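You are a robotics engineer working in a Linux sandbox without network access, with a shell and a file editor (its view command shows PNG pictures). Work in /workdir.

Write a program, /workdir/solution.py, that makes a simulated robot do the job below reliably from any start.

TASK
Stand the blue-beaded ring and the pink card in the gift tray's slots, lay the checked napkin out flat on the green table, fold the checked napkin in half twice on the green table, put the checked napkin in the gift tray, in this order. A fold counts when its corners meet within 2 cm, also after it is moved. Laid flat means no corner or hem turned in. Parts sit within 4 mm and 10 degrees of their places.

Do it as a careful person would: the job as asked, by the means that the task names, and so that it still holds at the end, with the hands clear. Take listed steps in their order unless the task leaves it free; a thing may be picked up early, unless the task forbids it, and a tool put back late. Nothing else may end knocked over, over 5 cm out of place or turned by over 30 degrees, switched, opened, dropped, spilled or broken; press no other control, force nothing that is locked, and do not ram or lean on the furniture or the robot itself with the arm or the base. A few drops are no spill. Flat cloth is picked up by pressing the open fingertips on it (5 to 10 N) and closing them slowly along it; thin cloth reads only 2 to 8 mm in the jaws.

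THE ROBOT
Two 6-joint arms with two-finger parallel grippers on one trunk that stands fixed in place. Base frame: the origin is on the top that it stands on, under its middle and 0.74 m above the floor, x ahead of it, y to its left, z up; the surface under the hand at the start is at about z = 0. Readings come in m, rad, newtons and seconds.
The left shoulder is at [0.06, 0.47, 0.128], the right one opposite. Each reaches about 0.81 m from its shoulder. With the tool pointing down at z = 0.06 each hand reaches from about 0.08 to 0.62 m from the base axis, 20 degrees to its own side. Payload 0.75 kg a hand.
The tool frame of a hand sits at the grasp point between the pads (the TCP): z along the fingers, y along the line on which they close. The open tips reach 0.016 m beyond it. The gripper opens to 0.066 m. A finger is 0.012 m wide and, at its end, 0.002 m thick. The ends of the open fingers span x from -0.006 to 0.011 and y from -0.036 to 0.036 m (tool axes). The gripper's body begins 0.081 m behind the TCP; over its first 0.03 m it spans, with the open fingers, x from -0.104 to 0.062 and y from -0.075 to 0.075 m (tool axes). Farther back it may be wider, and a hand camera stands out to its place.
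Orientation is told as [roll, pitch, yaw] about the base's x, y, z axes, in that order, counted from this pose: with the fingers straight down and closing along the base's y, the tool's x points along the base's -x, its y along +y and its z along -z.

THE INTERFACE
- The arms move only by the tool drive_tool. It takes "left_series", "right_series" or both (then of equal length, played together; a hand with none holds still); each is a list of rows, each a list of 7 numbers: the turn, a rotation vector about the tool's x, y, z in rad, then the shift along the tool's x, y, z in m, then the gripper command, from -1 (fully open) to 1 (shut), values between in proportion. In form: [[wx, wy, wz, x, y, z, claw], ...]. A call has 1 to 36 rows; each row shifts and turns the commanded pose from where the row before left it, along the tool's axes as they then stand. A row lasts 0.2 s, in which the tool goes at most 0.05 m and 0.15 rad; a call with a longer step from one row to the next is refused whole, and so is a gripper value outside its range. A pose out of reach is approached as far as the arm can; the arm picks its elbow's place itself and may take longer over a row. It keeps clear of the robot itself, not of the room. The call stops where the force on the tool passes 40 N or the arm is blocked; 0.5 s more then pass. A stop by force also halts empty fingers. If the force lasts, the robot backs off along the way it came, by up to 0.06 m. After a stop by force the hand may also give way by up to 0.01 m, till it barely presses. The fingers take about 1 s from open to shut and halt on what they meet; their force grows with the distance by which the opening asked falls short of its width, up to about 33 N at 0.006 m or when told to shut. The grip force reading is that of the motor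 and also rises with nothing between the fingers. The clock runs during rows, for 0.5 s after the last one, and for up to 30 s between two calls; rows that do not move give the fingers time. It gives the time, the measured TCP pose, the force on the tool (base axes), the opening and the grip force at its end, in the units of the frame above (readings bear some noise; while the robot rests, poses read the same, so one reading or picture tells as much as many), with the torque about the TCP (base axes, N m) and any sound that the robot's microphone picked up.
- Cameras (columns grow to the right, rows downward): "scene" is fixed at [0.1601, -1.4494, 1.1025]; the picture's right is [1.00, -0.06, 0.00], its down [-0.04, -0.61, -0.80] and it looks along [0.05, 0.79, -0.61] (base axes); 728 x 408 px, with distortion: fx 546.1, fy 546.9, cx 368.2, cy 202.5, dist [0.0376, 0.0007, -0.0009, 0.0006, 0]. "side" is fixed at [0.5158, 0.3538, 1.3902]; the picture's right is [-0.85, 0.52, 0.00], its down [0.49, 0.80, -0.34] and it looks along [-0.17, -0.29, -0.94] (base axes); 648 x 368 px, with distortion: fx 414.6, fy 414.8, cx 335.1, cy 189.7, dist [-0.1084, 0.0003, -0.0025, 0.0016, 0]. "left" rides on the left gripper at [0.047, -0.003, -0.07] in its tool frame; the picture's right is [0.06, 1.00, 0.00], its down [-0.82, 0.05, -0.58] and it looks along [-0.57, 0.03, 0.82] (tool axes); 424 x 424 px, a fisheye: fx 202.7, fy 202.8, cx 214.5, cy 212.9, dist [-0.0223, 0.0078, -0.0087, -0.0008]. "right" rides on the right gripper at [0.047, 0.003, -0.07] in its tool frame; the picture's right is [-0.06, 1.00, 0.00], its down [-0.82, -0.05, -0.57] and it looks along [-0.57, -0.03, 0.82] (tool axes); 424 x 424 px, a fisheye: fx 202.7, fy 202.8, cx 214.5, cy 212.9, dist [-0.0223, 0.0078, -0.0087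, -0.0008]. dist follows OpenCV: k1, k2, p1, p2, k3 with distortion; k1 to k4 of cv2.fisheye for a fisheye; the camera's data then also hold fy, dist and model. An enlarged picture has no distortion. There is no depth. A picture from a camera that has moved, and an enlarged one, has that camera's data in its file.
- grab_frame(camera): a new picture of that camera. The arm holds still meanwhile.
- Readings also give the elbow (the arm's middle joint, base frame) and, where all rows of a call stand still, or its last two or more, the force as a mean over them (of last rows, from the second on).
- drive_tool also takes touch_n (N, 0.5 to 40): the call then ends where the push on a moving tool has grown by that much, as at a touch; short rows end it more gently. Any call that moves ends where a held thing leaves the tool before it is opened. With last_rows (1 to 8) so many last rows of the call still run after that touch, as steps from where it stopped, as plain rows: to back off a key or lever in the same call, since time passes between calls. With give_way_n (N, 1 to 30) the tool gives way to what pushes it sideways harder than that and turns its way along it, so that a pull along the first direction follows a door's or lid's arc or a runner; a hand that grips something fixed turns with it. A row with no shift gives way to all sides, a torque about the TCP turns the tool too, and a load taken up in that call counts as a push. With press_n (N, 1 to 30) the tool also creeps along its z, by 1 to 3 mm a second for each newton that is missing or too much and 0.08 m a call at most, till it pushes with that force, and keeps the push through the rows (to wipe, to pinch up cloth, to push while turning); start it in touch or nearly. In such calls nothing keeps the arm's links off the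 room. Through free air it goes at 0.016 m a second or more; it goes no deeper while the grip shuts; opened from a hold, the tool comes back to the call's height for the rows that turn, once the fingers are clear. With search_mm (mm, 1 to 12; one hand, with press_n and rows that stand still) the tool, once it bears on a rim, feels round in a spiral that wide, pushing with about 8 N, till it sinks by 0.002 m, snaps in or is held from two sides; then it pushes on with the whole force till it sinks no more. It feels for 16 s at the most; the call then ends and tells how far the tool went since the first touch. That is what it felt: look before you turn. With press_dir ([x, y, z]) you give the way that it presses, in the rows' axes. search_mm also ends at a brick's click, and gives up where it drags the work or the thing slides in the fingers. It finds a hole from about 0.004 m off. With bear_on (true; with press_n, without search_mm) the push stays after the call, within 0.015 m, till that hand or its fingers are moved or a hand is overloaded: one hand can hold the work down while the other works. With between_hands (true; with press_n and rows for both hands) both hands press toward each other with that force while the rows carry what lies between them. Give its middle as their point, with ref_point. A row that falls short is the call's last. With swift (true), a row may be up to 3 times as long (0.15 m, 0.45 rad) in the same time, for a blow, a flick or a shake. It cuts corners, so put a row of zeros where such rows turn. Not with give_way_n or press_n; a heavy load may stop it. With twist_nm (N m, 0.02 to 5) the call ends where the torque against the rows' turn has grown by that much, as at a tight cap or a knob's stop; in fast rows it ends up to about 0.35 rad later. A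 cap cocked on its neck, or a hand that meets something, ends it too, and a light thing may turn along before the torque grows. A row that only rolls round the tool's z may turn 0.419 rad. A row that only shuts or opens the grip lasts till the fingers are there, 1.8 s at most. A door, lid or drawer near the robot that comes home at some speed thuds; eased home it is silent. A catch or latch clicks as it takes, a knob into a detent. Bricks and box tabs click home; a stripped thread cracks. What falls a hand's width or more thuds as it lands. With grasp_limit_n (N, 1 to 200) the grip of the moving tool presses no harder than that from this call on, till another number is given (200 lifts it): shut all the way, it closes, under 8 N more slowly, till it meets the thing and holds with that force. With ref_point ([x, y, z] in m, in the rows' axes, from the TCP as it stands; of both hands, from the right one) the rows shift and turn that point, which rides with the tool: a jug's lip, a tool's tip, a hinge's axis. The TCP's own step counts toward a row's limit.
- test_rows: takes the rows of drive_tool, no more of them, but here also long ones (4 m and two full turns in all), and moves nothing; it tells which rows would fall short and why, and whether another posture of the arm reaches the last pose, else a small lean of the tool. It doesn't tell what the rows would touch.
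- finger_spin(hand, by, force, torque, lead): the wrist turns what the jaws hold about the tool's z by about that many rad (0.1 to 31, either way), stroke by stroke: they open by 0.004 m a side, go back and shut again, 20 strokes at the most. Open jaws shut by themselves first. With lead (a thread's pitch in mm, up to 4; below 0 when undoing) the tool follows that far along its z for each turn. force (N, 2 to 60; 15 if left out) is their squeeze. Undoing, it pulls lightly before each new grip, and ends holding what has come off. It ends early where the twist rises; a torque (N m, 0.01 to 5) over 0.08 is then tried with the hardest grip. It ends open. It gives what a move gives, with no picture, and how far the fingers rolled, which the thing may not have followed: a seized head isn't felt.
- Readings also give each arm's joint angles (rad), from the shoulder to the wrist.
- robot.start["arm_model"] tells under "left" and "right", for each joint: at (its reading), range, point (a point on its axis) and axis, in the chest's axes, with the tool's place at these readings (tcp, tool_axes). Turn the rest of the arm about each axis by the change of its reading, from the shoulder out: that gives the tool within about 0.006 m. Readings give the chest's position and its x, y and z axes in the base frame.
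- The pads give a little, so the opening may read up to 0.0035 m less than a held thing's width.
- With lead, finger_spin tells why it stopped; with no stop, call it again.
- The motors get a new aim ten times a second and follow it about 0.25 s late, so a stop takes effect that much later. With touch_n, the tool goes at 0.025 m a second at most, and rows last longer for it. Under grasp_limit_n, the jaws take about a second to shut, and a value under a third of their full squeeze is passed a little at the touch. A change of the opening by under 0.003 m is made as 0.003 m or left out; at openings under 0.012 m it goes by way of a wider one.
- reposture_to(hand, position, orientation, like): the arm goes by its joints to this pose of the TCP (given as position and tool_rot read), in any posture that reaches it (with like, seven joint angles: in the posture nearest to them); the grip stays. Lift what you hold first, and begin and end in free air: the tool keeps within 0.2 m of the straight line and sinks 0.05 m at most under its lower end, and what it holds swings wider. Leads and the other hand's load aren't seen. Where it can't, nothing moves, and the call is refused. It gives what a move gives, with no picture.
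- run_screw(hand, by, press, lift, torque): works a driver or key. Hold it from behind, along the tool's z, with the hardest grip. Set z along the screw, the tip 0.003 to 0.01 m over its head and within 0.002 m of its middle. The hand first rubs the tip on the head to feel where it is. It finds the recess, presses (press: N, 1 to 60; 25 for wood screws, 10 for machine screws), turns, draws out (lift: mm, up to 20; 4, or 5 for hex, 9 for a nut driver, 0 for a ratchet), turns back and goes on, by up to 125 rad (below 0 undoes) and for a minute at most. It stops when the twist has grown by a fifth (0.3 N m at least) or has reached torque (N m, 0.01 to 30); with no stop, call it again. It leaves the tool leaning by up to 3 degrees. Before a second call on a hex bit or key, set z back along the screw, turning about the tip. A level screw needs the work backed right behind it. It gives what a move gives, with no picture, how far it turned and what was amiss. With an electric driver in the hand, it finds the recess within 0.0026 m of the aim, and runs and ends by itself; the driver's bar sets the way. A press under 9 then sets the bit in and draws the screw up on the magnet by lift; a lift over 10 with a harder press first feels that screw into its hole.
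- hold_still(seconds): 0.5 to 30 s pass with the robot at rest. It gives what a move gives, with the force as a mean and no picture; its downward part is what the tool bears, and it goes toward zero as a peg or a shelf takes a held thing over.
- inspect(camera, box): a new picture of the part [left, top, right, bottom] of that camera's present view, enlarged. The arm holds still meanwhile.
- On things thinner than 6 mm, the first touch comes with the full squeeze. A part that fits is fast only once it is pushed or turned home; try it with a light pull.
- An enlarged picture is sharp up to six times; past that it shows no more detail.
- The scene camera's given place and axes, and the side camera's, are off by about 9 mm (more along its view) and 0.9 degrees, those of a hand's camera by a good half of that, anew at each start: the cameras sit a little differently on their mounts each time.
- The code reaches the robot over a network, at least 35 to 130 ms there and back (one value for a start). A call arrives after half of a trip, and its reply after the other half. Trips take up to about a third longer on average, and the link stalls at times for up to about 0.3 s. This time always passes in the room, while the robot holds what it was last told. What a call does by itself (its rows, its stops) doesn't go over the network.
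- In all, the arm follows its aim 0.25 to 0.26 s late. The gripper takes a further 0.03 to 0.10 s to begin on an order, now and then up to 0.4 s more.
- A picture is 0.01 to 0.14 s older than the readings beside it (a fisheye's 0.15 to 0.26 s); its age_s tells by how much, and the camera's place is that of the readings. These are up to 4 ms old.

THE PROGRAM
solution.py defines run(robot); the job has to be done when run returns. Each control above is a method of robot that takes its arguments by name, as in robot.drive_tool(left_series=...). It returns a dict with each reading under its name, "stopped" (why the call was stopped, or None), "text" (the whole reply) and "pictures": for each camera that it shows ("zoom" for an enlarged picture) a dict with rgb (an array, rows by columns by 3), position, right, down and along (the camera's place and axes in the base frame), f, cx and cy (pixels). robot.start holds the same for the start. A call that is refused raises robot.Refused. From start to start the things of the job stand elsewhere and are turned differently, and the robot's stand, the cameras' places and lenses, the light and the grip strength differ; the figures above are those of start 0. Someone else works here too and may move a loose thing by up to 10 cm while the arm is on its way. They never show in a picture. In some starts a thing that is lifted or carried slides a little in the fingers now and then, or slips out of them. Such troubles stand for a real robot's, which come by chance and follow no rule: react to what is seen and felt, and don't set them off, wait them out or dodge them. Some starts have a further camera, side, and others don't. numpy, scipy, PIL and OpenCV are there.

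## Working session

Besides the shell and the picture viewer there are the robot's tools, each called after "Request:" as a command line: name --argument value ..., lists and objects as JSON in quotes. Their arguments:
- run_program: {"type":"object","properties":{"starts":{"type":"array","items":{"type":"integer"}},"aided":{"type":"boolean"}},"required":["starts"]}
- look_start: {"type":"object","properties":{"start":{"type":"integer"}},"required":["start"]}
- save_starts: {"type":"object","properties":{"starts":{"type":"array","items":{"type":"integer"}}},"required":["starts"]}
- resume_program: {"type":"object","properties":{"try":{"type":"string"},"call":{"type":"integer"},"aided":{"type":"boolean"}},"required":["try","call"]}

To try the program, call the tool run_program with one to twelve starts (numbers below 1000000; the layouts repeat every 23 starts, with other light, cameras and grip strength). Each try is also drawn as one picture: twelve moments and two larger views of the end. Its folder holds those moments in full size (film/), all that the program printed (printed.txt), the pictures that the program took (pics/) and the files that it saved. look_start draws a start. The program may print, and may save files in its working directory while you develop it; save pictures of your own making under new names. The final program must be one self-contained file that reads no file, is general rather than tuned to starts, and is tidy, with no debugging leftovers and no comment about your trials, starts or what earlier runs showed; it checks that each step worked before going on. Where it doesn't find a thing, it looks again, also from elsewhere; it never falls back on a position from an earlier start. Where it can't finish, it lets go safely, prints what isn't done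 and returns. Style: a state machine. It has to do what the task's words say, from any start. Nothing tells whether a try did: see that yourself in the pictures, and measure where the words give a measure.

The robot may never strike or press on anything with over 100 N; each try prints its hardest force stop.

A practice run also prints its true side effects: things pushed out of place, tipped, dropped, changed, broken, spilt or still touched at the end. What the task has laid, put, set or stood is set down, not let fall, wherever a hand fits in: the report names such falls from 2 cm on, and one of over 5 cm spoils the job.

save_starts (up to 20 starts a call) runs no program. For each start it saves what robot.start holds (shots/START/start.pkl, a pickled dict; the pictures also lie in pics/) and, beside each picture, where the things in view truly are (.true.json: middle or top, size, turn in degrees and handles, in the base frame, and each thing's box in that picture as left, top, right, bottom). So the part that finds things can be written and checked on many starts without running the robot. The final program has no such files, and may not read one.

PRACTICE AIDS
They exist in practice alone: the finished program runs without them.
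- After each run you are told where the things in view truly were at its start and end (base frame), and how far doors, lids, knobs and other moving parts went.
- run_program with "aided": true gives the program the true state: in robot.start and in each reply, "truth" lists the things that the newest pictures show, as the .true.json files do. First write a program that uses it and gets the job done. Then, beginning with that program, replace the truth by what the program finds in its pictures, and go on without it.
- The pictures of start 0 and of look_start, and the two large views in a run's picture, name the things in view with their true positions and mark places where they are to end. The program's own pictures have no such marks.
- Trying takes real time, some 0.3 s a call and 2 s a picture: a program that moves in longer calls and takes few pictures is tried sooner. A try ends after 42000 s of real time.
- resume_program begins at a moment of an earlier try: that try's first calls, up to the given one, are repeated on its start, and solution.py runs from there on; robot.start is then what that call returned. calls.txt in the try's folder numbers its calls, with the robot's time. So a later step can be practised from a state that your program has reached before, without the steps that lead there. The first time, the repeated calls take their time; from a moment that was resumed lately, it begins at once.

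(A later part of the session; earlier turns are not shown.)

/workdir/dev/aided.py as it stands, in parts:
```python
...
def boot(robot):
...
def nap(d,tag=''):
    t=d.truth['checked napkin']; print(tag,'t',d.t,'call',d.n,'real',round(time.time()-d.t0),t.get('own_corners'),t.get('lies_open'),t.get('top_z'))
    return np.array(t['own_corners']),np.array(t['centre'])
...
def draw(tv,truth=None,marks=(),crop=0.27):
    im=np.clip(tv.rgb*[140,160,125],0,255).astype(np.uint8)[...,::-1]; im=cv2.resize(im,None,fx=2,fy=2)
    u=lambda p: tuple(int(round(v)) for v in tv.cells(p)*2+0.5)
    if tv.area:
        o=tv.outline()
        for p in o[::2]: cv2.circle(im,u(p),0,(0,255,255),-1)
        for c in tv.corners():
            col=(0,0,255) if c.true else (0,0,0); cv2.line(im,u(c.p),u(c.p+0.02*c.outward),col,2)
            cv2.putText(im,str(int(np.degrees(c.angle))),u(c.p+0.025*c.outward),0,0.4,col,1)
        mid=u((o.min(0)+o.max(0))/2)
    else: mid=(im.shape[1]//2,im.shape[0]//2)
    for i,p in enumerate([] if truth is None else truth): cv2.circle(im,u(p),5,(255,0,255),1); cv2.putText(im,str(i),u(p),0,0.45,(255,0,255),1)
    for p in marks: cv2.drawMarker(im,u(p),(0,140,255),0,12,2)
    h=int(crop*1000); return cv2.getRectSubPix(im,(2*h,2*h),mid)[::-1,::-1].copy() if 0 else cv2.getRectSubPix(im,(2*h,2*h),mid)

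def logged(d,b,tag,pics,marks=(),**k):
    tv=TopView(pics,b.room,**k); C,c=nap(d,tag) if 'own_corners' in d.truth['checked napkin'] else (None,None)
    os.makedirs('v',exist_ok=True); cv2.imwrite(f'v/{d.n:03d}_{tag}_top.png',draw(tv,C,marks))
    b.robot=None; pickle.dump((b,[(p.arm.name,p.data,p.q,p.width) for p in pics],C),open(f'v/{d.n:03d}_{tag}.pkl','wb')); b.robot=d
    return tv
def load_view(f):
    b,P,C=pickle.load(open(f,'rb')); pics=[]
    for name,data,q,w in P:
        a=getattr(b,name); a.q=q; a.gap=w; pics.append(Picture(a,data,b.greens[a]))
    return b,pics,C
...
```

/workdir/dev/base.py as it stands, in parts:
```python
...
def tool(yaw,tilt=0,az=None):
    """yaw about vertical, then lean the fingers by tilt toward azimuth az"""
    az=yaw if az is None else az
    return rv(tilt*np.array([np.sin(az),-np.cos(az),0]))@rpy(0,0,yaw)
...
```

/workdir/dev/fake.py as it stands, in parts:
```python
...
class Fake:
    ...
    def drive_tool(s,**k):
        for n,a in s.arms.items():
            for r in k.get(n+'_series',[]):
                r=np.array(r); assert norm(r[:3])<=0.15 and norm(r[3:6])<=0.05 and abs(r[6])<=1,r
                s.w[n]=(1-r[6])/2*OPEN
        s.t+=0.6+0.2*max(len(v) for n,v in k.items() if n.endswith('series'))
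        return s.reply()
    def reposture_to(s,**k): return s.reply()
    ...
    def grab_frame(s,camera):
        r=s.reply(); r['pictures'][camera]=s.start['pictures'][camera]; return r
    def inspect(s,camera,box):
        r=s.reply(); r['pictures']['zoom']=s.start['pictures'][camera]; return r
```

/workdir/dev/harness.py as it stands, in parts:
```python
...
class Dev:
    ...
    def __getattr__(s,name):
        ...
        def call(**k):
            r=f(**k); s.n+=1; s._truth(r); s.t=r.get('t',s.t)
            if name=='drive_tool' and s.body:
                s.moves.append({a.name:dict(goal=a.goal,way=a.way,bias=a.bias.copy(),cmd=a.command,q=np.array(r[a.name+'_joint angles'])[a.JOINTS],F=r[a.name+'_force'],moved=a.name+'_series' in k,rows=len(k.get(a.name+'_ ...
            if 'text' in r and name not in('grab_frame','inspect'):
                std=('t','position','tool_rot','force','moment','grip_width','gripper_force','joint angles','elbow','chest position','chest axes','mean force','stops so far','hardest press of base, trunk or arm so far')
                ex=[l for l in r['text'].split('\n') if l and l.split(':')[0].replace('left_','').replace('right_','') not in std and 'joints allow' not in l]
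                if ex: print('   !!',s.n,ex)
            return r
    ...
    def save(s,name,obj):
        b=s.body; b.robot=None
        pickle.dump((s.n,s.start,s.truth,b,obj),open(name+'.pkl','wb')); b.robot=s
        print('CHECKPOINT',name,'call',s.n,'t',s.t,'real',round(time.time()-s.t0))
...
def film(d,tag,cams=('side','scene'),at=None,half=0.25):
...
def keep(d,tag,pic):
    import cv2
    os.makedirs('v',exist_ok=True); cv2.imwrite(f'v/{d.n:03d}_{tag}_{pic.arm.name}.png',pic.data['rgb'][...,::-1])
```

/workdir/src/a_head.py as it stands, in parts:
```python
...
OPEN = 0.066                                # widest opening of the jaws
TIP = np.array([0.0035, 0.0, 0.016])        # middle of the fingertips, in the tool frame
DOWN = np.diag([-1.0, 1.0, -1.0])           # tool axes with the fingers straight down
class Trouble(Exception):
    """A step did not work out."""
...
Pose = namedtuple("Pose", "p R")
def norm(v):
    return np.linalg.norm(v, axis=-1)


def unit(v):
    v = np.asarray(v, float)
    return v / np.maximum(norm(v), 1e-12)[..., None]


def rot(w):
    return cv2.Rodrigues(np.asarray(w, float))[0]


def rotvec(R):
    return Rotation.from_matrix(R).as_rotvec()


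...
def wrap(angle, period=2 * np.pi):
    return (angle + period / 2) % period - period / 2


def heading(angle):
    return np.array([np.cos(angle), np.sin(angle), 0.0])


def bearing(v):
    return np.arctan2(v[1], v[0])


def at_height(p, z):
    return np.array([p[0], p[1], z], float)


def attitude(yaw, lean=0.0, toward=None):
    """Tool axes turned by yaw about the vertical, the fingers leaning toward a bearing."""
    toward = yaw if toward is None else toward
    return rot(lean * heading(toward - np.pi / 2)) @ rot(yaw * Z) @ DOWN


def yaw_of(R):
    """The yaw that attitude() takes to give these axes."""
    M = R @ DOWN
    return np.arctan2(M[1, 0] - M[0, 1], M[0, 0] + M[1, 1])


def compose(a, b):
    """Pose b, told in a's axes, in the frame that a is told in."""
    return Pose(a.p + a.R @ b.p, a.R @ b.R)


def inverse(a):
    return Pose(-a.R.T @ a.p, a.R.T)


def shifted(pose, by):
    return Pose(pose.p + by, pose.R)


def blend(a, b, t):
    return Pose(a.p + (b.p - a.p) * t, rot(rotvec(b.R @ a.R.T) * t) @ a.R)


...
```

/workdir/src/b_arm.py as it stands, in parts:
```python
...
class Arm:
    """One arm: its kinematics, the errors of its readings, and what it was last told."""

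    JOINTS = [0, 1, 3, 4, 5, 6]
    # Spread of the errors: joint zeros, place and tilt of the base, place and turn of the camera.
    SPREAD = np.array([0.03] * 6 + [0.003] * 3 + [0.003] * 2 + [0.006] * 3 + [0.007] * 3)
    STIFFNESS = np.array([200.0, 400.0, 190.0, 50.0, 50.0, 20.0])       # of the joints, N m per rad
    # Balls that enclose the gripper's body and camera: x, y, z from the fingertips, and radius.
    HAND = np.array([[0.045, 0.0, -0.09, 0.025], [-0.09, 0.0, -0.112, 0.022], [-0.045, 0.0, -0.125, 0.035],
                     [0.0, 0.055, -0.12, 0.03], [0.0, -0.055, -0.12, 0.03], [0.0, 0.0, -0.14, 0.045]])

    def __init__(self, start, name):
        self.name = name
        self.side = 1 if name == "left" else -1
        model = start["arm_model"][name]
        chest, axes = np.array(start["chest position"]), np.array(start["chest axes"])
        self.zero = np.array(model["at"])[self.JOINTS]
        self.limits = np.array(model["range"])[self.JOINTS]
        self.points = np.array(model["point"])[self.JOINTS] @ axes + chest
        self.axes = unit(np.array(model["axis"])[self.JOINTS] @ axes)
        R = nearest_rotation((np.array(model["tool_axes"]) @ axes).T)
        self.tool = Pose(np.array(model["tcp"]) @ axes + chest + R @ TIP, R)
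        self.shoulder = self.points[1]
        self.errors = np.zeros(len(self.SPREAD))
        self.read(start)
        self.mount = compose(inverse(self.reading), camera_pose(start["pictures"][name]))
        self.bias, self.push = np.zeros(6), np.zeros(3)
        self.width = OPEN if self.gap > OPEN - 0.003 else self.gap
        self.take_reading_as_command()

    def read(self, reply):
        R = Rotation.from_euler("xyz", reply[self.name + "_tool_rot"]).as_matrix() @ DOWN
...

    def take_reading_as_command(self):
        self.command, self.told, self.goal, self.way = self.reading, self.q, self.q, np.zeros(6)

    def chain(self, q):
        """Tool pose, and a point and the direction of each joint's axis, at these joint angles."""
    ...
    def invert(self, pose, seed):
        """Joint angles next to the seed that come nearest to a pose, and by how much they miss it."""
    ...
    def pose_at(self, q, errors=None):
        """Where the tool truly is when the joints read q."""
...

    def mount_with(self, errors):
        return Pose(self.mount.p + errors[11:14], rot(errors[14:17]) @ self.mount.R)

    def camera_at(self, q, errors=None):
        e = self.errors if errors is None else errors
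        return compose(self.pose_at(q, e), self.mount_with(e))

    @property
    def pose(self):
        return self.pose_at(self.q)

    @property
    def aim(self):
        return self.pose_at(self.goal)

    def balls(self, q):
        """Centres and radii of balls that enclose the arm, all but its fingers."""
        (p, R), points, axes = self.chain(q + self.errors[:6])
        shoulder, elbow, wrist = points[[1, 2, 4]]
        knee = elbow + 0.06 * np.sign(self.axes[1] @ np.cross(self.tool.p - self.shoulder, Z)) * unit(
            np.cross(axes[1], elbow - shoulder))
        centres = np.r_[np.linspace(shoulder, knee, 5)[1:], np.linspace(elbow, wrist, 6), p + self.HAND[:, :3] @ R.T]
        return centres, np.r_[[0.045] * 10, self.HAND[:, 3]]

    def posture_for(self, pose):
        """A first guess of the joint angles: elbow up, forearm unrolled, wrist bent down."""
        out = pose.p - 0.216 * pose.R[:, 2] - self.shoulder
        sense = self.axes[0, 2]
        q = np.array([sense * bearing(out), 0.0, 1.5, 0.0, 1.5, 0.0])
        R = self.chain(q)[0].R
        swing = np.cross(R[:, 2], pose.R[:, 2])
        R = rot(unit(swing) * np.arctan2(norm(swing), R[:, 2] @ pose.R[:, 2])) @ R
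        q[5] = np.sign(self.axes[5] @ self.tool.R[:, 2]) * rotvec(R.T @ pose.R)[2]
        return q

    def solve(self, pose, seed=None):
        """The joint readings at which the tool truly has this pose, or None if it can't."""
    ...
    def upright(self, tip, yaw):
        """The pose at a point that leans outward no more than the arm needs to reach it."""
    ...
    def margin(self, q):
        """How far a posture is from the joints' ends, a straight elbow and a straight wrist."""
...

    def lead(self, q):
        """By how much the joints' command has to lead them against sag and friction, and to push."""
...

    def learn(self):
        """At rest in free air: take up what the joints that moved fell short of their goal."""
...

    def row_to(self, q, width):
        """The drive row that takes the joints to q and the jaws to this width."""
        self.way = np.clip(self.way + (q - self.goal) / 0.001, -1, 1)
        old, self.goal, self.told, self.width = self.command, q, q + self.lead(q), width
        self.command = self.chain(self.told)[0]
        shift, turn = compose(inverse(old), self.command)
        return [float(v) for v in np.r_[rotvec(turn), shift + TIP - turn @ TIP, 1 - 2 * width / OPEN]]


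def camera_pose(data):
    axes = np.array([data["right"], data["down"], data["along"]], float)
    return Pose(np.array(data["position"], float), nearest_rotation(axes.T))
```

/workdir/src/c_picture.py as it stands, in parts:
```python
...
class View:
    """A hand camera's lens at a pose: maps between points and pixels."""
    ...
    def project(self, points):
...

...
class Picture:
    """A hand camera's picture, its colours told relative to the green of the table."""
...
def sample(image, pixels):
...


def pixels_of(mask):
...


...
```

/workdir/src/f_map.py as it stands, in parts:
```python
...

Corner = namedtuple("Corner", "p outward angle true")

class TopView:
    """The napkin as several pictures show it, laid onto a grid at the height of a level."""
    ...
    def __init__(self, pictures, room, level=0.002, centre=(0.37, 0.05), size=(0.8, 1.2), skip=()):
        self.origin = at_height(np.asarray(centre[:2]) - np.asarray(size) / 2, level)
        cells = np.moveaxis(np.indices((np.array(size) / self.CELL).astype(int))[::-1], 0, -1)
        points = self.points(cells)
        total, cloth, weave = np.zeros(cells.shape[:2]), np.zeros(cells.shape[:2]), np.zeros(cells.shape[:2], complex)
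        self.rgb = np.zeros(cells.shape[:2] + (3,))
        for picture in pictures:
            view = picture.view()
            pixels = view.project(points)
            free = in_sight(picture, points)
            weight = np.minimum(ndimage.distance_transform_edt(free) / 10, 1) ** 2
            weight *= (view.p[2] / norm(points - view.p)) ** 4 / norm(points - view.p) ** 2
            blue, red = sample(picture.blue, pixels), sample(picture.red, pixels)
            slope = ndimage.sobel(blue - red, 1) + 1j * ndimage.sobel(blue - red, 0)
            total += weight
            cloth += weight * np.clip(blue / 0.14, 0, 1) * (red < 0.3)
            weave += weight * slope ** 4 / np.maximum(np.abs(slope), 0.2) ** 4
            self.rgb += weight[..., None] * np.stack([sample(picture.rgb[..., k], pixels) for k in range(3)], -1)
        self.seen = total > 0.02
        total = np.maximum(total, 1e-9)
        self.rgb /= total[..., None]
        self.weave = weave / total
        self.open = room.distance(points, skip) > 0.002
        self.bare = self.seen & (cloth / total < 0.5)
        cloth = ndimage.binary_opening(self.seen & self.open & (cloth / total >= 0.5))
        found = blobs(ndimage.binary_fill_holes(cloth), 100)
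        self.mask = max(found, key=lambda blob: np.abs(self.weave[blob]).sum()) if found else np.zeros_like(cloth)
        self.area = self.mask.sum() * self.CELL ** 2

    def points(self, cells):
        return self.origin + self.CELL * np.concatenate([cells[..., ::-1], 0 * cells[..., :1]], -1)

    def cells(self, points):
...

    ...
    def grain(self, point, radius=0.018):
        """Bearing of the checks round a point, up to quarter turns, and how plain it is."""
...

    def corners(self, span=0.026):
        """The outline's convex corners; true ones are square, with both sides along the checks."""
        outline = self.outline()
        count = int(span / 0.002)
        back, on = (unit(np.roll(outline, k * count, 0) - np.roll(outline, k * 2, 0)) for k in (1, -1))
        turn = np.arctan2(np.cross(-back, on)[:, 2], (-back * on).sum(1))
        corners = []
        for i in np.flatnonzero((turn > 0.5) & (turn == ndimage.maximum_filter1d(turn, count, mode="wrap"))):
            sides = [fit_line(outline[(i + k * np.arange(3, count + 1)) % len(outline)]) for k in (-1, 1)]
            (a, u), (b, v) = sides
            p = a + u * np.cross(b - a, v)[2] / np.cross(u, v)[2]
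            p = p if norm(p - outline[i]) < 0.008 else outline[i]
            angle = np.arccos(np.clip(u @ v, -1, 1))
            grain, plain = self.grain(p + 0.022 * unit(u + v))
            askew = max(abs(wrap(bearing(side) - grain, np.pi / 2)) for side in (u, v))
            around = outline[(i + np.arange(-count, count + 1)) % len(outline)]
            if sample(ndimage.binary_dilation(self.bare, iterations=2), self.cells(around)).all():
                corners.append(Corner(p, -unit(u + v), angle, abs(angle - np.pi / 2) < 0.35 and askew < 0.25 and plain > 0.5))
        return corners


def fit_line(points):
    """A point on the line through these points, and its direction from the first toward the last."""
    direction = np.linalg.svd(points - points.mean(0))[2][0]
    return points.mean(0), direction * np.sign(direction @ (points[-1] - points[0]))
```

```bash
cd /workdir && python3 - <<'EOF'
import re
s=open('src/b_arm.py').read()
s=s.replace('''                     [0.0, 0.055, -0.12, 0.03], [0.0, -0.055, -0.12, 0.03], [0.0, 0.0, -0.14, 0.045]])
''','''                     [0.0, 0.055, -0.12, 0.03], [0.0, -0.055, -0.12, 0.03], [0.0, 0.0, -0.14, 0.045]])
    FINGER = np.array([[-0.005, 0.016, -0.068, 0.026], [-0.003, 0.011, -0.04, 0.018], [-0.001, 0.005, -0.015, 0.011]])
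    SOLID = 16                                                          # so many balls come before the fingers'
    load = np.zeros((0, 4))                                             # balls round what the hand holds
''')
a=s.index('    def balls(self, q):'); b=s.index('    def posture_for')
s=s[:a]+'''    def balls(self, q):
        """Centres and radii of balls that enclose the arm, its fingers and its load."""
        (p, R), points, axes = self.chain(q + self.errors[:6])
        shoulder, elbow, wrist = points[[1, 2, 4]]
        knee = elbow + 0.06 * np.sign(self.axes[1] @ np.cross(self.tool.p - self.shoulder, Z)) * unit(
            np.cross(axes[1], elbow - shoulder))
        finger = self.FINGER + [0, self.width / 2, 0, 0]
        hand = np.r_[self.HAND, finger, finger * [1, -1, 1, 1], self.load]
        centres = np.r_[np.linspace(shoulder, knee, 5)[1:], np.linspace(elbow, wrist, 6), p + hand[:, :3] @ R.T]
        return centres, np.r_[[0.045] * 10, hand[:, 3]]

'''+s[b:]
a=s.index('    def row_to('); b=s.index('def camera_pose')
s=s[:a]+'''    def order(self, q, width):
        """The pose to command next, so that the joints go to q, and the gripper's value for this width."""
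        self.way = np.clip(self.way + (q - self.goal) / 0.001, -1, 1)
        self.goal, self.width = q, width
        self.command = self.chain(q + self.lead(q))[0]
        return self.command, 1 - 2 * width / OPEN


def drive_row(old, new, claw):
    shift, turn = compose(inverse(old), new)
    return [float(v) for v in np.r_[rotvec(turn), shift + TIP - turn @ TIP, claw]]


def rows_between(a, b, step, turn):
    """How many rows it takes from one pose to another."""
    return int(max(1, np.ceil(norm(b.p - a.p) / step), np.ceil(norm(rotvec(b.R @ a.R.T)) / turn)))


'''+s[b:]
s=s.replace("self.command, self.told, self.goal, self.way = self.reading, self.q, self.q, np.zeros(6)","self.command, self.goal, self.way = self.reading, self.q, np.zeros(6)")
open('src/b_arm.py','w').write(s)
EOF
cat > src/e_body.py <<'EOF'
from d_calib import *

# ---------------------------------------------------------------------------- motion

ROW_SHIFT, ROW_TURN, ROWS = 0.038, 0.125, 36    # longest row that is planned, and rows in a call
CEILING = 0.06                                  # hands that travel keep above this

Box = namedtuple("Box", "centre yaw size top")
Choice = namedtuple("Choice", "cost pose q")


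class Stopped(Trouble):
    """The robot ended a move early."""


class Room:
    """What the arms have to keep clear of. Walls may rise from the table's far and left edges."""

    def __init__(self):
        self.table = np.array([0.0, 0.72, 0.57, 0.07, 0.6])
        self.boxes = {"mast": Box(np.zeros(3), 0.0, (0.1, 0.1), 1.0)}

    def distance(self, points, skip=()):
        """How far points are from the walls and the things on the table."""
        gaps = [self.table[1 + k] - 0.005 - points @ heading(self.table[0] + k * np.pi / 2) for k in (0, 1)]
        for name, box in self.boxes.items():
            if name not in skip:
                local = (points - at_height(box.centre, 0)) @ rot(box.yaw * Z)
                beyond = np.abs(local) - [box.size[0] / 2, box.size[1] / 2, box.top]
                gaps.append(norm(np.maximum(beyond, 0)) + np.minimum(beyond.max(-1), 0))
        return np.min(gaps, axis=0)

    def clearance(self, balls, floor=0.0, skip=()):
        """Least gap of an arm's balls to the room; its fingers may touch the table, but no raised floor."""
        centres, radii = balls
        above = (centres[:, 2] - radii - floor)[:None if floor else Arm.SOLID]
        return min((self.distance(centres, skip) - radii).min(), above.min())


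def gap_between(balls, others):
    return (norm(balls[0][:, None] - others[0]) - balls[1][:, None] - others[1]).min()


class Body:
    """Moves both arms by poses that the hands truly are to have, and takes pictures."""

    def __init__(self, robot):
        self.robot = robot
        self.left, self.right = self.arms = [Arm(robot.start, name) for name in ("left", "right")]
        self.room = Room()
        self.greens = {}

    def other(self, arm):
        return self.right if arm is self.left else self.left

    def note(self, reply):
        for arm in self.arms:
            arm.read(reply)
        return reply

    def synchronise(self, arm):
        """Make the arm's commanded pose known, by sending it to where it is."""
        p, R = arm.reading
        turn = Rotation.from_matrix(R @ DOWN).as_euler("xyz")
        arm.take_reading_as_command()
        self.note(self.robot.reposture_to(hand=arm.name, position=(p - R @ TIP).tolist(),
                                          orientation=turn.tolist(), like=np.insert(arm.q, 2, 0.0).tolist()))

    def clearance(self, postures, floor=0.0, skip=()):
        """Least gap of the arms at these joint angles to the room and to the other arm."""
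        balls = {arm: arm.balls(postures.get(arm, arm.goal)) for arm in self.arms}
        gaps = [self.room.clearance(balls[arm], floor, skip) for arm in postures]
        return min(gaps if "arms" in skip else gaps + [gap_between(*balls.values()) - 0.01])

    def ranked(self, arm, poses, costs=None, skip=()):
        """Those poses that the arm has reach and room for, with their cost and joint angles, easiest first."""
        choices = []
        for pose, cost in zip(poses, np.zeros(len(poses)) if costs is None else costs):
            q = arm.solve(pose)
            room = -1 if q is None else self.room.clearance(arm.balls(q), skip=skip)
            if room > 0.003:
                cost += (np.exp(-room / 0.015) + np.exp(-arm.margin(q) / 0.15) + 0.5 * (1 + pose.R[2, 2])
                         + 0.05 * norm(q - arm.goal) + 0.03 * q[5] ** 2)
                choices.append(Choice(cost, pose, q))
        return sorted(choices, key=lambda choice: choice.cost)

    def play(self, tracks, free=True, **options):
        """Run tracks, each a list of joint angles and openings; a short one waits at its end."""
        series = {arm: [] for arm in tracks}
        for i in range(max(len(track) for track in tracks.values())):
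            steps = {arm: (arm.command, *arm.order(*track[min(i, len(track) - 1)])) for arm, track in tracks.items()}
            parts = max(rows_between(old, new, 0.047, 0.145) for old, new, _ in steps.values())
            for arm, (old, new, claw) in steps.items():
                poses = [blend(old, new, k / parts) for k in range(parts + 1)]
                series[arm] += [drive_row(a, b, claw) for a, b in zip(poses, poses[1:])]
        for first in range(0, max(map(len, series.values())), ROWS):
            reply = self.note(self.robot.drive_tool(
                **{arm.name + "_series": rows[first:first + ROWS] for arm, rows in series.items()}, **options))
            if reply["stopped"] or "approached as far as" in reply["text"]:
                for arm in tracks:
                    arm.push = np.zeros(3)
                    self.synchronise(arm)
                raise Stopped(reply["stopped"] or "a row fell short")
        for arm in tracks if free else ():
            arm.learn()

    def plan(self, paths, starts, step=ROW_SHIFT, skip=()):
        """Joint angles, row by row, that take the hands in straight lines through equally long lists of poses."""
        corners = {arm: [arm.pose_at(starts[arm])] + list(path) for arm, path in paths.items()}
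        least = min(0.0, self.clearance(starts, skip=skip) - 0.002)
        rows = [starts]
        for k in range(min(map(len, paths.values()))):
            count = max(rows_between(*corner[k:k + 2], step, ROW_TURN) for corner in corners.values())
            for t in np.arange(1, count + 1) / count:
                poses = {arm: blend(*corner[k:k + 2], t) for arm, corner in corners.items()}
                rows.append({arm: arm.solve(pose, rows[-1][arm]) for arm, pose in poses.items()})
                if any(q is None for q in rows[-1].values()) or self.clearance(rows[-1], skip=skip) < least:
                    raise Trouble(f"no way through {[pose.p.round(2).tolist() for pose in poses.values()]}")
        return {arm: [row[arm] for row in rows[1:]] for arm in paths}

    def run(self, plans, widths=None, rest=0, **options):
        self.play({arm: [(q, (widths or {}).get(arm, arm.width)) for q in plan + plan[-1:] * rest]
                   for arm, plan in plans.items()}, **options)

    def follow(self, paths, step=ROW_SHIFT, skip=(), **options):
        self.run(self.plan(paths, {arm: arm.goal for arm in paths}, step, skip), **options)

    def move(self, poses, **options):
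        self.follow({arm: [pose] for arm, pose in poses.items()}, **options)

    def swing(self, stops):
        """Joint angles, row by row, that pass through these postures with each joint at an even pace."""
        rows = []
        for a, b in zip(stops, stops[1:]):
            ways = [[arm.pose_at(q) for q in np.linspace(a[arm], b[arm], 7)] for arm in a]
            pace = max(max(norm(v.p - u.p) / ROW_SHIFT, norm(rotvec(v.R @ u.R.T)) / ROW_TURN)
                       for way in ways for u, v in zip(way, way[1:]))
            count = max(1, int(np.ceil(6 * pace)))
            rows += [{arm: a[arm] + (b[arm] - a[arm]) * (i + 1) / count for arm in a} for i in range(count)]
        return rows

    def detours(self, starts, ends):
        """Lists of postures to pass through, the simplest first."""
        def raised(postures, by):
            found = {arm: arm.solve(arm.upright(pose.p + by * Z, yaw_of(pose.R)), q)
                     for arm, q in postures.items() for pose in [arm.pose_at(q)]}
            return {arm: postures[arm] if q is None else q for arm, q in found.items()}

        yield []
        for by in (0.06, 0.15):
            first, last = raised(starts, by), raised(ends, by)
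            yield from ([first], [last], [first, last])
            for arm in starts if len(starts) > 1 else ():
                yield [first, {**first, arm: last[arm]}, last]
        aside = {arm: np.r_[arm.parked[:5], (starts[arm][5] + ends[arm][5]) / 2] for arm in starts}
        for arm in starts:
            yield [first, {**first, arm: aside[arm]}, {**last, arm: aside[arm]}, last]
        yield [first, aside, last]
        rng = np.random.default_rng(0)
        for _ in range(60):
            via = {arm: (first[arm] + last[arm]) / 2 + rng.normal(0, 0.35, 6) * [1, 1, 1, 0.5, 1, 1] for arm in starts}
            if all(arm.margin(q) > 0 for arm, q in via.items()):
                yield from ([via], [first, via, last])

    def travel(self, postures, widths=None, rest=1, skip=()):
        """Take the arms to these joint angles by a way that is well clear of everything."""
        starts = {arm: arm.goal for arm in postures}
        at_start, at_end = (self.clearance(stop, CEILING, skip) - 0.003 for stop in (starts, postures))
        for vias in self.detours(starts, postures):
            rows = self.swing([starts, *vias, postures])
            if all(self.clearance(row, CEILING, skip) > min(0.02, at_start + 0.003 * i,
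                                                            at_end + 0.003 * (len(rows) - 1 - i))
                   for i, row in enumerate(rows)):
                return self.run({arm: [row[arm] for row in rows] for arm in postures}, widths, rest)
        raise Trouble("no free way for the arms")

    def alone(self, arm, q):
        """Postures for this arm at q, with the other one out of the way."""
        return {arm: q, self.other(arm): self.other(arm).parked}

    def settle(self, poses, tolerance=0.001, tries=3, skip=()):
        """Move in free air, and correct till the fingertips are within a tolerance."""
        for _ in range(tries):
            poses = {arm: pose for arm, pose in poses.items() if norm(arm.pose.p - pose.p) > tolerance}
            if poses:
                self.move(poses, rest=1, skip=skip)

    def bear_down(self, arms, force):
        """From just above, lower the fingertips till they sink no more, and press with this force."""
        for arm in arms:
            arm.push = -force * Z
        for _ in range(10):
            heights = {arm: arm.pose.p[2] for arm in arms}
            self.play({arm: [(arm.goal, arm.width)] * 2 for arm in arms}, free=False)
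            arms = [arm for arm in arms if heights[arm] - arm.pose.p[2] > 0.0008]
            if not arms:
                return
            for arm in arms:
                sunk = shifted(arm.chain(arm.goal)[0], (arm.pose.p[2] - heights[arm]) * Z)
                arm.goal = arm.invert(sunk, arm.goal)[0]
        raise Trouble("the fingertips found nothing to bear on")

    def grip(self, widths, pace=None, **options):
        """Set the openings; with a pace, by about so much in each row."""
        count = 1 if pace is None else max(1, int(max(abs(w - arm.width) for arm, w in widths.items()) / pace))
        self.play({arm: [(arm.goal + 0.0003 * ((count - 1 - i) % 2), arm.width + (w - arm.width) * (i + 1) / count)
                         for i in range(count)] for arm, w in widths.items()}, free=False, **options)

    def look(self, arm):
        data = self.robot.grab_frame(camera=arm.name)["pictures"][arm.name]
        return Picture(arm, data, self.greens.get(arm))

    def zoom(self, arm, point, radius):
        """An enlarged picture of a ball around a point."""
        view = View(self.robot.start["pictures"][arm.name], arm.camera_at(arm.q))
        half = view.focal[0] * np.arctan2(radius, norm(point - view.p))
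        box = np.clip(view.project(point) + [[-half], [half]], 0, 2 * view.centre.min())
        data = self.robot.inspect(camera=arm.name, box=[int(v) for v in box.ravel()])["pictures"]["zoom"]
        return Picture(arm, data, self.greens.get(arm))


# Tips' x, y (toward the arm's own side) and z, the tool's yaw (inward) and lean, and the lean's bearing.
SURVEY = {"left": [(0.38, 0.33, 0.24, 0.3, 0.0, 0.3), (0.33, 0.34, 0.18, -0.9, 0.0, 0.0),
                   (0.36, 0.25, 0.16, 0.9, -0.3, 0.9), (0.30, 0.22, 0.20, 2.3, -0.1, 0.9),
                   (0.24, 0.12, 0.17, 2.6, 0.2, 2.0), (0.33, 0.00, 0.20, 1.5, 0.35, 1.2),
                   (0.42, -0.08, 0.15, 1.3, 0.75, 1.0), (0.27, -0.12, 0.16, 1.0, 0.7, 1.2)],
          "right": [(0.36, 0.16, 0.22, 0.9, 0.3, 0.9), (0.27, 0.14, 0.17, 2.4, 0.0, 0.9),
                    (0.26, 0.36, 0.24, 0.0, -0.2, 0.5), (0.38, 0.30, 0.14, -0.7, 0.0, 0.0),
                    (0.31, 0.32, 0.17, 0.9, -0.35, 0.6), (0.45, 0.36, 0.19, 0.1, -0.1, 0.3),
                    (0.33, 0.42, 0.20, -1.4, 0.2, -0.8), (0.42, 0.42, 0.13, 2.0, 0.3, 1.5)]}


def survey(body):
    """Pictures of the table from a round of postures."""
    pictures = []
    for stop in zip(*(SURVEY[arm.name] for arm in body.arms)):
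        postures = {}
        for arm, (x, y, z, yaw, lean, toward) in zip(body.arms, stop):
            postures[arm] = arm.solve(Pose(np.array([x, arm.side * y, z]),
                                           attitude(-arm.side * yaw, lean, -arm.side * toward)))
        body.travel(postures, widths=dict.fromkeys(body.arms, OPEN))
        pictures += [body.look(arm) for arm in body.arms]
    return pictures
EOF
python3 - <<'EOF'
s=open('/workdir/src/b_arm.py').read()
s=s.replace('''    @property
    def pose(self):''','''    @property
    def parked(self):
        """Joint angles at which the arm is out of the other one's way."""
        return self.solve(self.upright(np.array([0.34, 0.44 * self.side, 0.24]), -0.5 * self.side))

    @property
    def pose(self):''')
open('/workdir/src/b_arm.py','w').write(s)
s=open('/workdir/dev/harness.py').read()
a=s.index("            if name=='drive_tool' and s.body:"); b=s.index("            if 'text' in r")
s=s[:a]+s[b:]
open('/workdir/dev/harness.py','w').write(s)
EOF
grep -n "told" src/*.py | grep -v '"""\|told in'; python3 -c "
import pickle
s=pickle.load(open('/workdir/shots/0/start.pkl','rb')); print(s['arm_model']['left']['range'])"
```

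```text
[[-3.05433, 3.05433], [-1.81514, 1.22173], [0.0, 0.0], [0.03491, 3.10669], [-3.05433, 3.05433], [-1.8326, 2.19911], [-3.05433, 3.05433]]
```

```bash
cd /workdir && python3 - <<'EOF'
s=open('src/f_map.py').read()
s=s.replace('''            slope = ndimage.sobel(blue - red, 1) + 1j * ndimage.sobel(blue - red, 0)
            total += weight
            cloth += weight * np.clip(blue / 0.14, 0, 1) * (red < 0.3)
            weave += weight * slope ** 4 / np.maximum(np.abs(slope), 0.2) ** 4
''','''            share = np.clip(blue / 0.14, 0, 1) * (red < 0.3)
            total += weight
            cloth += weight * share
            weave += weight * checks(blue - red, ndimage.binary_erosion(free & (share > 0.5)))
''')
s=s.replace('''Corner = namedtuple(''','''def checks(image, mask):
    """For each cell a number whose angle is four times that of the checks, and whose size is up to one."""
    def blur(values, width, order=0):
        return ndimage.gaussian_filter(values.astype(np.float32), width, order)

    image = (image - blur(image * mask, 5) / np.maximum(blur(mask, 5), 1e-3)) * mask
    saddle = blur(image, 2, (0, 2)) - blur(image, 2, (2, 0)) + 2j * blur(image, 2, (1, 1))
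    return mask * saddle ** 2 / np.maximum(blur(np.abs(saddle) ** 2, 4), 1e-4)


Corner = namedtuple(''')
open('src/f_map.py','w').write(s)
EOF
cat > dev/t_grain.py <<'EOF'
import sys; sys.path[:0]=['/workdir/dev']
from aided import *
ims=[]
for f in sys.argv[1:]:
    b,pics,C=load_view(f); t=time.time(); tv=TopView(pics,b.room); t=time.time()-t
    print(f[-22:],round(t,1),[(int(np.degrees(c.angle)),int(norm((C-c.p)[:,:2]).min()*1e3),int(np.degrees(wrap(tv.grain(c.p-0.025*c.outward)[0]-bearing(c.outward)-np.pi/4,np.pi/2))),round(float(tv.grain(c.p-0.025*c.outward)[1]),2)) for c in tv.corners()])
    ims.append(cv2.resize(draw(tv,C,crop=0.25),(400,400)))
while len(ims)%4: ims.append(ims[0]*0)
cv2.imwrite('/workdir/pics/m.png',np.vstack([np.hstack(ims[i:i+4]) for i in range(0,len(ims),4)]))
EOF
python3 dev/t_grain.py runs/008_start{8,14,2,6}/v/*.pkl
```

```text
8_start8/v/029_it0.pkl 0.8 [(113, 63, 22, 0.28), (144, 13, 34, 0.49), (141, 42, 33, 0.48), (82, 11, -1, 0.63), (135, 41, 17, 0.78), (128, 84, -14, 0.54), (126, 78, 1, 0.16), (79, 21, -36, 0.24)]
8_start8/v/040_it1.pkl 0.7 [(128, 20, -16, 0.5), (144, 58, -1, 0.35), (75, 66, -2, 0.18), (83, 8, 4, 0.54), (103, 61, 8, 0.44), (102, 43, -23, 0.22), (149, 70, -30, 0.16)]
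8_start8/v/051_it2.pkl 0.7 [(133, 45, 22, 0.78), (55, 9, -8, 0.34), (128, 25, -36, 0.31), (98, 24, -25, 0.09), (86, 9, -8, 0.59), (136, 60, 4, 0.52)]
8_start8/v/062_it3.pkl 0.7 [(38, 6, 24, 0.6), (88, 8, 0, 0.63), (77, 9, 2, 0.59), (131, 48, -33, 0.57), (108, 46, 3, 0.39)]
_start14/v/029_it0.pkl 0.7 [(128, 151, -41, 0.08), (134, 130, 36, 0.25), (87, 7, -23, 0.32), (97, 65, 5, 0.55), (84, 18, 8, 0.33)]
_start14/v/041_it1.pkl 0.7 [(116, 69, -17, 0.2), (84, 4, -2, 0.64), (88, 9, -1, 0.6), (84, 8, -1, 0.52), (127, 63, -27, 0.15)]
_start14/v/052_it2.pkl 0.6 [(137, 102, -23, 0.59), (74, 5, 3, 0.38), (50, 2, 14, 0.43), (135, 93, 7, 0.63), (90, 5, 1, 0.68)]
8_start2/v/029_it0.pkl 0.7 [(133, 23, -18, 0.23), (130, 98, -36, 0.17), (89, 23, -11, 0.49), (128, 90, 31, 0.26), (67, 7, 22, 0.21)]
8_start2/v/040_it1.pkl 0.7 [(92, 128, -1, 0.57), (42, 6, -39, 0.4), (118, 89, 3, 0.81), (133, 97, -37, 0.79)]
8_start6/v/029_it0.pkl 0.5 [(146, 42, 17, 0.49), (132, 82, -34, 0.42), (34, 4, -41, 0.28), (121, 49, 0, 0.38), (85, 6, -11, 0.13)]
8_start6/v/040_it1.pkl 0.5 [(156, 15, 15, 0.03), (87, 35, -14, 0.37), (124, 66, 17, 0.75), (50, 13, -19, 0.15), (128, 162, -29, 0.86), (137, 96, 32, 0.18)]
```

```bash
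cd /workdir && python3 - <<'EOF'
s=open('src/f_map.py').read()
a=s.index("            grain, plain = self.grain(p + 0.022"); b=s.index("def fit_line")
s=s[:a]+'''            grain, plain = self.grain(p + 0.025 * unit(u + v))
            askew = abs(wrap(bearing(u + v) + np.pi / 4 - grain, np.pi / 2))
            square = np.exp(-((angle - 1.48) / 0.3) ** 2 - (askew / 0.3) ** 2) * min(1, 0.4 + plain)
            pointed = 0.8 * np.clip((1.3 - angle) / 0.3, 0, 1)
            around = outline[(i + np.arange(-count, count + 1)) % len(outline)]
            if sample(ndimage.binary_dilation(self.bare, iterations=2), self.cells(around)).all():
                corners.append(Corner(p, -unit(u + v), angle, max(square, pointed)))
        return corners

    def hems(self, corner, distance):
        """The two points of the outline that lie so far along it from a corner."""
        outline = self.outline()
        at = np.argmin(norm(outline - corner.p)) + int(distance / 0.002) * np.array([-1, 1])
        along = unit(outline[(at + 6) % len(outline)] - outline[(at - 6) % len(outline)])
        return [Corner(p, np.cross(u, Z), np.pi, 0.0) for p, u in zip(outline[at % len(outline)], along)]


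'''+s[b:]
s=s.replace('''        self.area = self.mask.sum() * self.CELL ** 2
''','''        self.area = self.mask.sum() * self.CELL ** 2
        self.cloth = self.points(pixels_of(self.mask))
''')
open('src/f_map.py','w').write(s)
s=open('dev/aided.py').read()
s=s.replace("col=(0,0,255) if c.true else (0,0,0)","col=(0,0,255) if c.true>0.45 else (0,0,0)")
open('dev/aided.py','w').write(s)
EOF
cat > src/g_cloth.py <<'EOF'
from f_map import *

# ---------------------------------------------------------------------------- handling the napkin

SIDE = 0.34                 # of the napkin
BITE, BITE_WIDTH = 0.024, 0.032     # how far inside a corner it is pinched, and the jaws' opening for that
HOVER = 0.08
LOG = lambda *a: None


def overview(body, centre):
    """Look at the table round a point with both hands."""
    postures = {}
    for arm in body.arms:
        poses, costs = [], []
        for out, aside, z in itertools.product((0, 0.05, 0.1, 0.17, 0.25, 0.35), (0.14, 0.2), (0.3, 0.34)):
            near = at_height(centre, z) + arm.side * aside * Y
            tip = near + out * unit(at_height(arm.shoulder - near, 0))
            aim = at_height(centre, 0) + arm.side * 0.05 * Y - tip
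            poses.append(Pose(tip, attitude(bearing(tip - arm.shoulder), np.arctan2(norm(aim[:2]), z), bearing(aim))))
            costs.append(2 * norm(aim[:2]))
        postures[arm] = body.ranked(arm, poses, costs)[0].q
    body.travel(postures, widths=dict.fromkeys(body.arms, OPEN))
    return [body.look(arm) for arm in body.arms]


def pinch_choices(body, arm, corner, askew=(0, 0.3, -0.3, 0.6, -0.6)):
    """Poses that pinch a corner across its middle line, both fingertips level."""
    bite = np.clip(BITE / np.tan(corner.angle / 2), BITE, 0.036)
    tip = at_height(corner.p - bite * corner.outward, 0.003)
    out = tip - arm.shoulder
    poses, costs = [], []
    for half, turn, lean in itertools.product((0, np.pi), askew, np.arange(-0.75, 0.76, 0.15)):
        yaw = bearing(corner.outward) + half + turn
        if lean * np.cos(yaw - bearing(out)) > -1e-6 or norm(out[:2]) < 0.45:
            poses.append(Pose(tip, attitude(yaw, lean)))
            costs.append(0.5 * abs(turn))
    return body.ranked(arm, poses, costs)


def hovering(arm, pose, height=HOVER):
    above = shifted(pose, height * Z)
    return above if arm.solve(above) is not None else arm.upright(above.p, yaw_of(pose.R))


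def pinch(body, poses, force=6):
    """Pinch the cloth up at these poses; tells whether every hand has got it."""
    postures = {arm: arm.solve(hovering(arm, poses[arm])) if arm in poses else arm.parked for arm in body.arms}
    body.travel(postures, widths=dict.fromkeys(poses, BITE_WIDTH))
    body.move({arm: shifted(pose, 0.012 * Z) for arm, pose in poses.items()}, step=0.025, rest=1)
    body.move(poses, step=0.008, rest=1, free=False)
    body.bear_down(list(poses), force)
    print(' press', [((a.pose.p - P.p) * 1e3).round(1).tolist() for a, P in poses.items()], [a.force[2].round() for a in poses])
    LOG('press', poses)
    body.grip(dict.fromkeys(poses, 0.0), pace=0.006)
    print(' shut', [a.gap for a in poses])
    LOG('shut', poses)
    for arm in poses:
        arm.push = np.zeros(3)
    return all(arm.gap > 0.0007 for arm in poses)


def let_go(body, arms, force=3):
    """Set the pinched cloth on the table and open the jaws along it, which draws the pleat flat."""
    body.bear_down(arms, force)
    body.grip(dict.fromkeys(arms, BITE_WIDTH + 0.006), pace=0.01)
    LOG('open', arms)
    for arm in arms:
        arm.push = np.zeros(3)
    body.move({arm: hovering(arm, arm.aim) for arm in arms})


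def carried(ways, spacing=0.08):
    """Upright poses along equally long lists of points and yaws, one list for each arm."""
    paths = {arm: [] for arm in ways}
    for k in range(len(next(iter(ways.values()))) - 1):
        count = int(max(norm(way[k + 1][0] - way[k][0]) for way in ways.values()) / spacing) + 1
        for arm, way in ways.items():
            (a, u), (b, v) = way[k:k + 2]
            paths[arm] += [arm.upright(a + (b - a) * t, u + (v - u) * t) for t in np.arange(1, count + 1) / count]
    return paths


def trail_way(body, arm, pose, outward, middle):
    """Points and yaws that lift the napkin by one corner and trail it out across the middle of the table."""
    other, best = body.other(arm), None
    for x, y, angle in itertools.product(np.arange(0.24, 0.5, 0.02), np.arange(0.02, 0.16, 0.02),
                                         np.arange(1.7, 2.4, 0.1)):
        end, along = np.array([x, -arm.side * y, 0.004]), heading(-arm.side * angle)
        covered = end - np.outer([0, 0.15, 0.15, 0.32, 0.32, 0.4, 0.47], along) + np.outer(
            [0, 0.06, -0.06, 0.11, -0.11, 0, 0], np.cross(Z, along))
        reach = [norm((end - back * along - arm.shoulder)[:2]) for back in (0, 0.47)]
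        cost = (20 * max(0.03 - body.room.distance(covered).min(), 0) + 5 * max(reach[0] - 0.6, 0)
                + 5 * max(reach[1] - 0.5, 0) + norm((end - 0.2 * along)[:2] - [0.4, 0]) + 0.2 * abs(angle - 2.1))
        if best is None or cost < best[0]:
            best = cost, end, along
    _, end, along = best
    yaw = yaw_of(pose.R)
    last = yaw + wrap(bearing(along) - bearing(outward))
    top = at_height(end - 0.47 * along, 0.49)
    over = at_height((pose.p + middle) / 2, 0.2)
    return [(pose.p, yaw), (over, yaw), (at_height((middle + top) / 2, 0.42), (yaw + last) / 2), (top, last),
            (at_height(end - 0.42 * along, 0.4), last), (at_height(end - 0.04 * along, 0.03), last), (end, last)]


def spread_place(body):
    """The middle of a free square that both hands reach with ease."""
    x, y = np.meshgrid(np.arange(0.3, 0.56, 0.005), np.arange(-0.1, 0.1, 0.005))
    centres = np.c_[x.ravel(), y.ravel(), np.zeros(x.size)]
    square = np.array(list(itertools.product(*[np.linspace(-SIDE / 2, SIDE / 2, 13)] * 2, [0.0])))
    room = body.room.distance(centres[:, None] + square).min(1)
    cost = 30 * np.maximum(0.012 - room, 0) + 2 * np.maximum(0.035 - room, 0) + norm(centres - [0.38, 0, 0])
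    return centres[np.argmin(cost)]


def abreast(body, stops, span, yaws):
    """Poses of both hands, a span apart, for a list of their middle point and the bearing from right to left."""
    return carried({arm: [(middle + arm.side * span / 2 * heading(angle), yaws[arm] + angle) for middle, angle in stops]
                    for arm in body.arms})


class Spread:
    """Lifts the napkin by two points, draws it taut between them, and lays it down behind the hands."""

    HEIGHT = 0.39

    def __init__(self, body, poses, middle):
        self.body, self.poses = body, poses
        left, right = (poses[arm].p for arm in body.arms)
        self.span, angle, start = norm(left - right), bearing(left - right), (left + right) / 2
        self.yaws = {arm: yaw_of(pose.R) - angle for arm, pose in poses.items()}
        toward = np.sign(np.cross(middle - right, left - right)[2]) * X
        self.place = spread_place(body)
        edge = self.place - (SIDE / 2 - 0.017) * toward
        run = toward * abs(np.clip(edge[0] + 0.46 * toward[0], 0.17, 0.64) - edge[0])
        square = angle + wrap(np.pi / 2 - angle)
        self.aloft = at_height(self.place, self.HEIGHT)
        over = at_height((start + middle) / 2, 0.16)
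        self.up = [(start, angle), (over, angle), (at_height((middle + self.aloft) / 2, 0.32), (angle + square) / 2),
                   (self.aloft, square)]
        stops = [(run, self.HEIGHT), (run - 0.04 * toward, 0.31), (0.29 * toward, 0.25), (0.03 * toward, 0.025), (0, 0.005)]
        self.down = self.up[-1:] + [(at_height(edge + back, z), square) for back, z in stops]

    def check(self, starts):
        plans = self.body.plan(abreast(self.body, self.up, self.span, self.yaws), starts, 0.08)
        self.body.plan(abreast(self.body, self.down, max(self.span, 0.3), self.yaws),
                       {arm: plan[-1] for arm, plan in plans.items()}, 0.08)

    def apart(self):
        return norm(self.body.left.pose.p - self.body.right.pose.p)

    def draw_taut(self):
        """Part the hands till the cloth holds them back; returns how far apart they then are."""
        span = self.span
        while span < 1.5 * SIDE:
            span, before = span + 0.018, self.apart()
            self.body.follow(abreast(self.body, self.up[-1:] * 2, span, self.yaws), step=0.005, free=False)
            print('  taut', round(span, 3), round(self.apart(), 4), [a.force[1].round() for a in self.body.arms], [a.gap for a in self.body.arms])
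            if self.apart() - before < 0.011 and span > self.span + 0.02 or span - self.apart() > 0.016:
                return self.apart()
        raise Trouble("the napkin is not held by both hands")

    def run(self):
        self.body.follow(abreast(self.body, self.up, self.span, self.yaws), rest=1)
        span = self.draw_taut()
        LOG('taut', [])
        self.body.follow(abreast(self.body, self.down, span - 0.002, self.yaws), step=0.03, free=False)
        return span


def plan_trail(body, corners, middle):
    for corner in corners:
        for arm in sorted(body.arms, key=lambda arm: norm(corner.p - arm.shoulder)):
            for choice in pinch_choices(body, arm, corner)[:6]:
                path = carried({arm: trail_way(body, arm, choice.pose, corner.outward, middle)})
                try:
                    body.plan(path, {arm: choice.q}, 0.08, skip=["arms"])
                    return {arm: choice.pose}, path
                except Trouble as t:
                    print(' no trail', t)
    raise Trouble("no corner of the napkin is within reach")


def plan_spread(body, pair, middle):
    options = []
    for ends in (pair, pair[::-1]):
        turn = abs(wrap(np.pi / 2 - bearing(ends[0].p - ends[1].p)))
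        if turn < 1.9:
            choices = [pinch_choices(body, arm, corner)[:4] for arm, corner in zip(body.arms, ends)]
            options += [(a.cost + b.cost + 0.3 * turn, a, b) for a, b in itertools.product(*choices)]
    for _, *choices in sorted(options, key=lambda option: option[0])[:8]:
        starts = {arm: choice.q for arm, choice in zip(body.arms, choices)}
        spread = Spread(body, {arm: choice.pose for arm, choice in zip(body.arms, choices)}, middle)
        try:
            if body.clearance(starts) > 0:
                spread.check(starts)
                return spread
        except Trouble as t:
            print(' no spread', t)
    return None


def corner_pairs(top):
    """Pairs of points to spread the napkin by, best first."""
    corners, pairs = top.corners(), []
    candidates = list(itertools.combinations(corners, 2))
    for a, b in itertools.permutations(corners, 2):
        if norm(a.p - b.p) > 1.12 * SIDE and b.true > 0.4:
            candidates += [(a, hem._replace(true=0.4)) for hem in top.hems(b, 0.09)]
    for a, b in candidates:
        length = norm(a.p - b.p) / SIDE
        beside = np.cross(unit(b.p - a.p), top.cloth - a.p)[:, 2]
        beyond = min((beside > 0).mean(), (beside < 0).mean())
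        if 0.45 < length < 1.22:
            slack = max(1 - length, 0) * (3.5 - 2.5 * a.true * b.true)
            pairs.append((slack + 6 * max(length - 1.05, 0) + 2 * beyond - a.true - b.true, (a, b)))
    return sorted(pairs, key=lambda pair: pair[0])
EOF
cat > solution.py <<'EOF'
import sys; sys.path.insert(0,'/workdir/dev')
from aided import *
import g_cloth
@guarded
def run(robot):
    d,b,pics,tray=boot(robot); L,R=b.arms
    def log(tag,arms):
        for a in arms: keep(d,tag,b.look(a))
        if tag=='taut': film(d,tag,cams=('scene',),at=[0.38,0,0.22])
    g_cloth.LOG=log
    d.save('calib',(pics,tray))
    centre=at_height(d.truth['checked napkin']['centre'],0)
    for it in range(6):
        tv=logged(d,b,f'it{it}',overview(b,centre))
        centre=tv.cloth.mean(0); corners=tv.corners()
        print('area',round(tv.area,4),[(c.p[:2].round(3).tolist(),int(np.degrees(c.angle)),round(float(c.true),1)) for c in corners])
        d.save(f'it{it}',(tv.area,centre))
        if d.truth['checked napkin']['lies_open']>0.97 or it==5: break
        plan=None
        for cost,pair in corner_pairs(tv)[:4] if it else []:
            if cost>0.3: break
            plan=plan_spread(b,pair,centre); print('pair',round(cost,2),[c.p[:2].round(3).tolist() for c in pair],plan is not None)
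            if plan: break
        if plan: poses=plan.poses
        else: poses,paths=plan_trail(b,sorted(corners,key=lambda c:-norm(c.p-centre)-0.1*c.true),centre)
        if pinch(b,poses):
            try:
                if plan: print(' span',round(plan.run(),3))
                else: b.follow(paths,step=0.033,free=False)
                print(' carried',[a.gap for a in poses]); nap(d,'held')
            except Trouble as e:
                print('stopped',e); b.grip(dict.fromkeys(poses,OPEN)); continue
            centre=spread_place(b) if plan else np.array([0.40,0.08,0])
        let_go(b,list(poses))
EOF
cat > dev/t_plan.py <<'EOF'
import sys; sys.path[:0]=['/workdir/dev']
from aided import *
from fake import Fake
for k in map(int,sys.argv[1:]):
    d,b,pics,tray=boot(Fake(k)); L,R=b.arms; t=time.time()
    C,c=nap(d); c=at_height(c,0); overview(b,c)
    cor=Corner(C[3],unit(at_height(C[3]-c,0)),1.5,1)
    poses,paths=plan_trail(b,[cor],c); e=paths[L][-1].p; al=unit(at_height(e-paths[L][-5].p,0)); print('trail',e,al,round(time.time()-t,1))
    pinch(b,poses); b.follow(paths); let_go(b,[L]); overview(b,np.array([0.42,0.05,0]))
    print('place',spread_place(b),d.t)
    for s in(1,-1):
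        t=time.time(); pair=(Corner(e,al,1,1),Corner(e-0.35*heading(bearing(al)+s*0.25),heading(bearing(al)+np.pi+s*0.9),2,1))
        print('spread',s,plan_spread(b,pair,e-0.2*al) is not None,round(time.time()-t,1))
EOF
cd /tmp/dry && python3 /workdir/dev/t_plan.py 1 4 5 17 2>&1 | grep -v "press\|shut" | cut -c1-200
```

```text
[0.    0.745 0.625 0.08  0.615] [ 0.33 -0.33  0.  ] 0
 t 30.400000000000006 call 26 real 1 [[0.337, 0.378, 0.01], [0.406, 0.282, 0.001], [0.412, 0.3, 0.028], [0.568, 0.451, 0.001]] 0.21 0.068
trail [ 0.3   -0.08   0.004] [-0.5048 -0.8632  0.    ] 0.8
place [0.38 0.   0.  ] 63.800000000000004
spread 1 True 0.9
spread -1 True 0.7
[0.    0.745 0.575 0.08  0.665] [ 0.33 -0.38  0.  ] 0
 t 30.000000000000007 call 26 real 1 [[0.283, 0.286, 0.006], [0.314, 0.166, 0.001], [0.331, 0.191, 0.015], [0.466, 0.284, 0.001]] 0.22 0.071
trail [ 0.3   -0.08   0.004] [-0.5048 -0.8632  0.    ] 0.8
place [ 0.38 -0.03  0.  ] 62.00000000000001
spread 1 True 0.8
spread -1 True 0.7
[0.    0.745 0.625 0.08  0.615] [ 0.33 -0.33  0.  ] 0
 t 30.200000000000003 call 26 real 1 [[0.279, 0.392, 0.015], [0.359, 0.33, 0.001], [0.353, 0.35, 0.013], [0.389, 0.557, 0.005]] 0.21 0.081
trail [ 0.3   -0.08   0.004] [-0.5048 -0.8632  0.    ] 1.0
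place [0.38 0.   0.  ] 69.2
spread 1 True 0.8
spread -1 True 0.7
[0.    0.745 0.625 0.08  0.615] [ 0.33 -0.33  0.  ] 0
 t 30.000000000000007 call 26 real 1 [[0.333, 0.329, 0.015], [0.385, 0.227, 0.001], [0.41, 0.24, 0.036], [0.557, 0.358, 0.001]] 0.24 0.065
trail [ 0.3   -0.08   0.004] [-0.5048 -0.8632  0.    ] 0.8
place [0.535 0.    0.   ] 62.80000000000001
spread 1 True 0.9
spread -1 True 0.8
```

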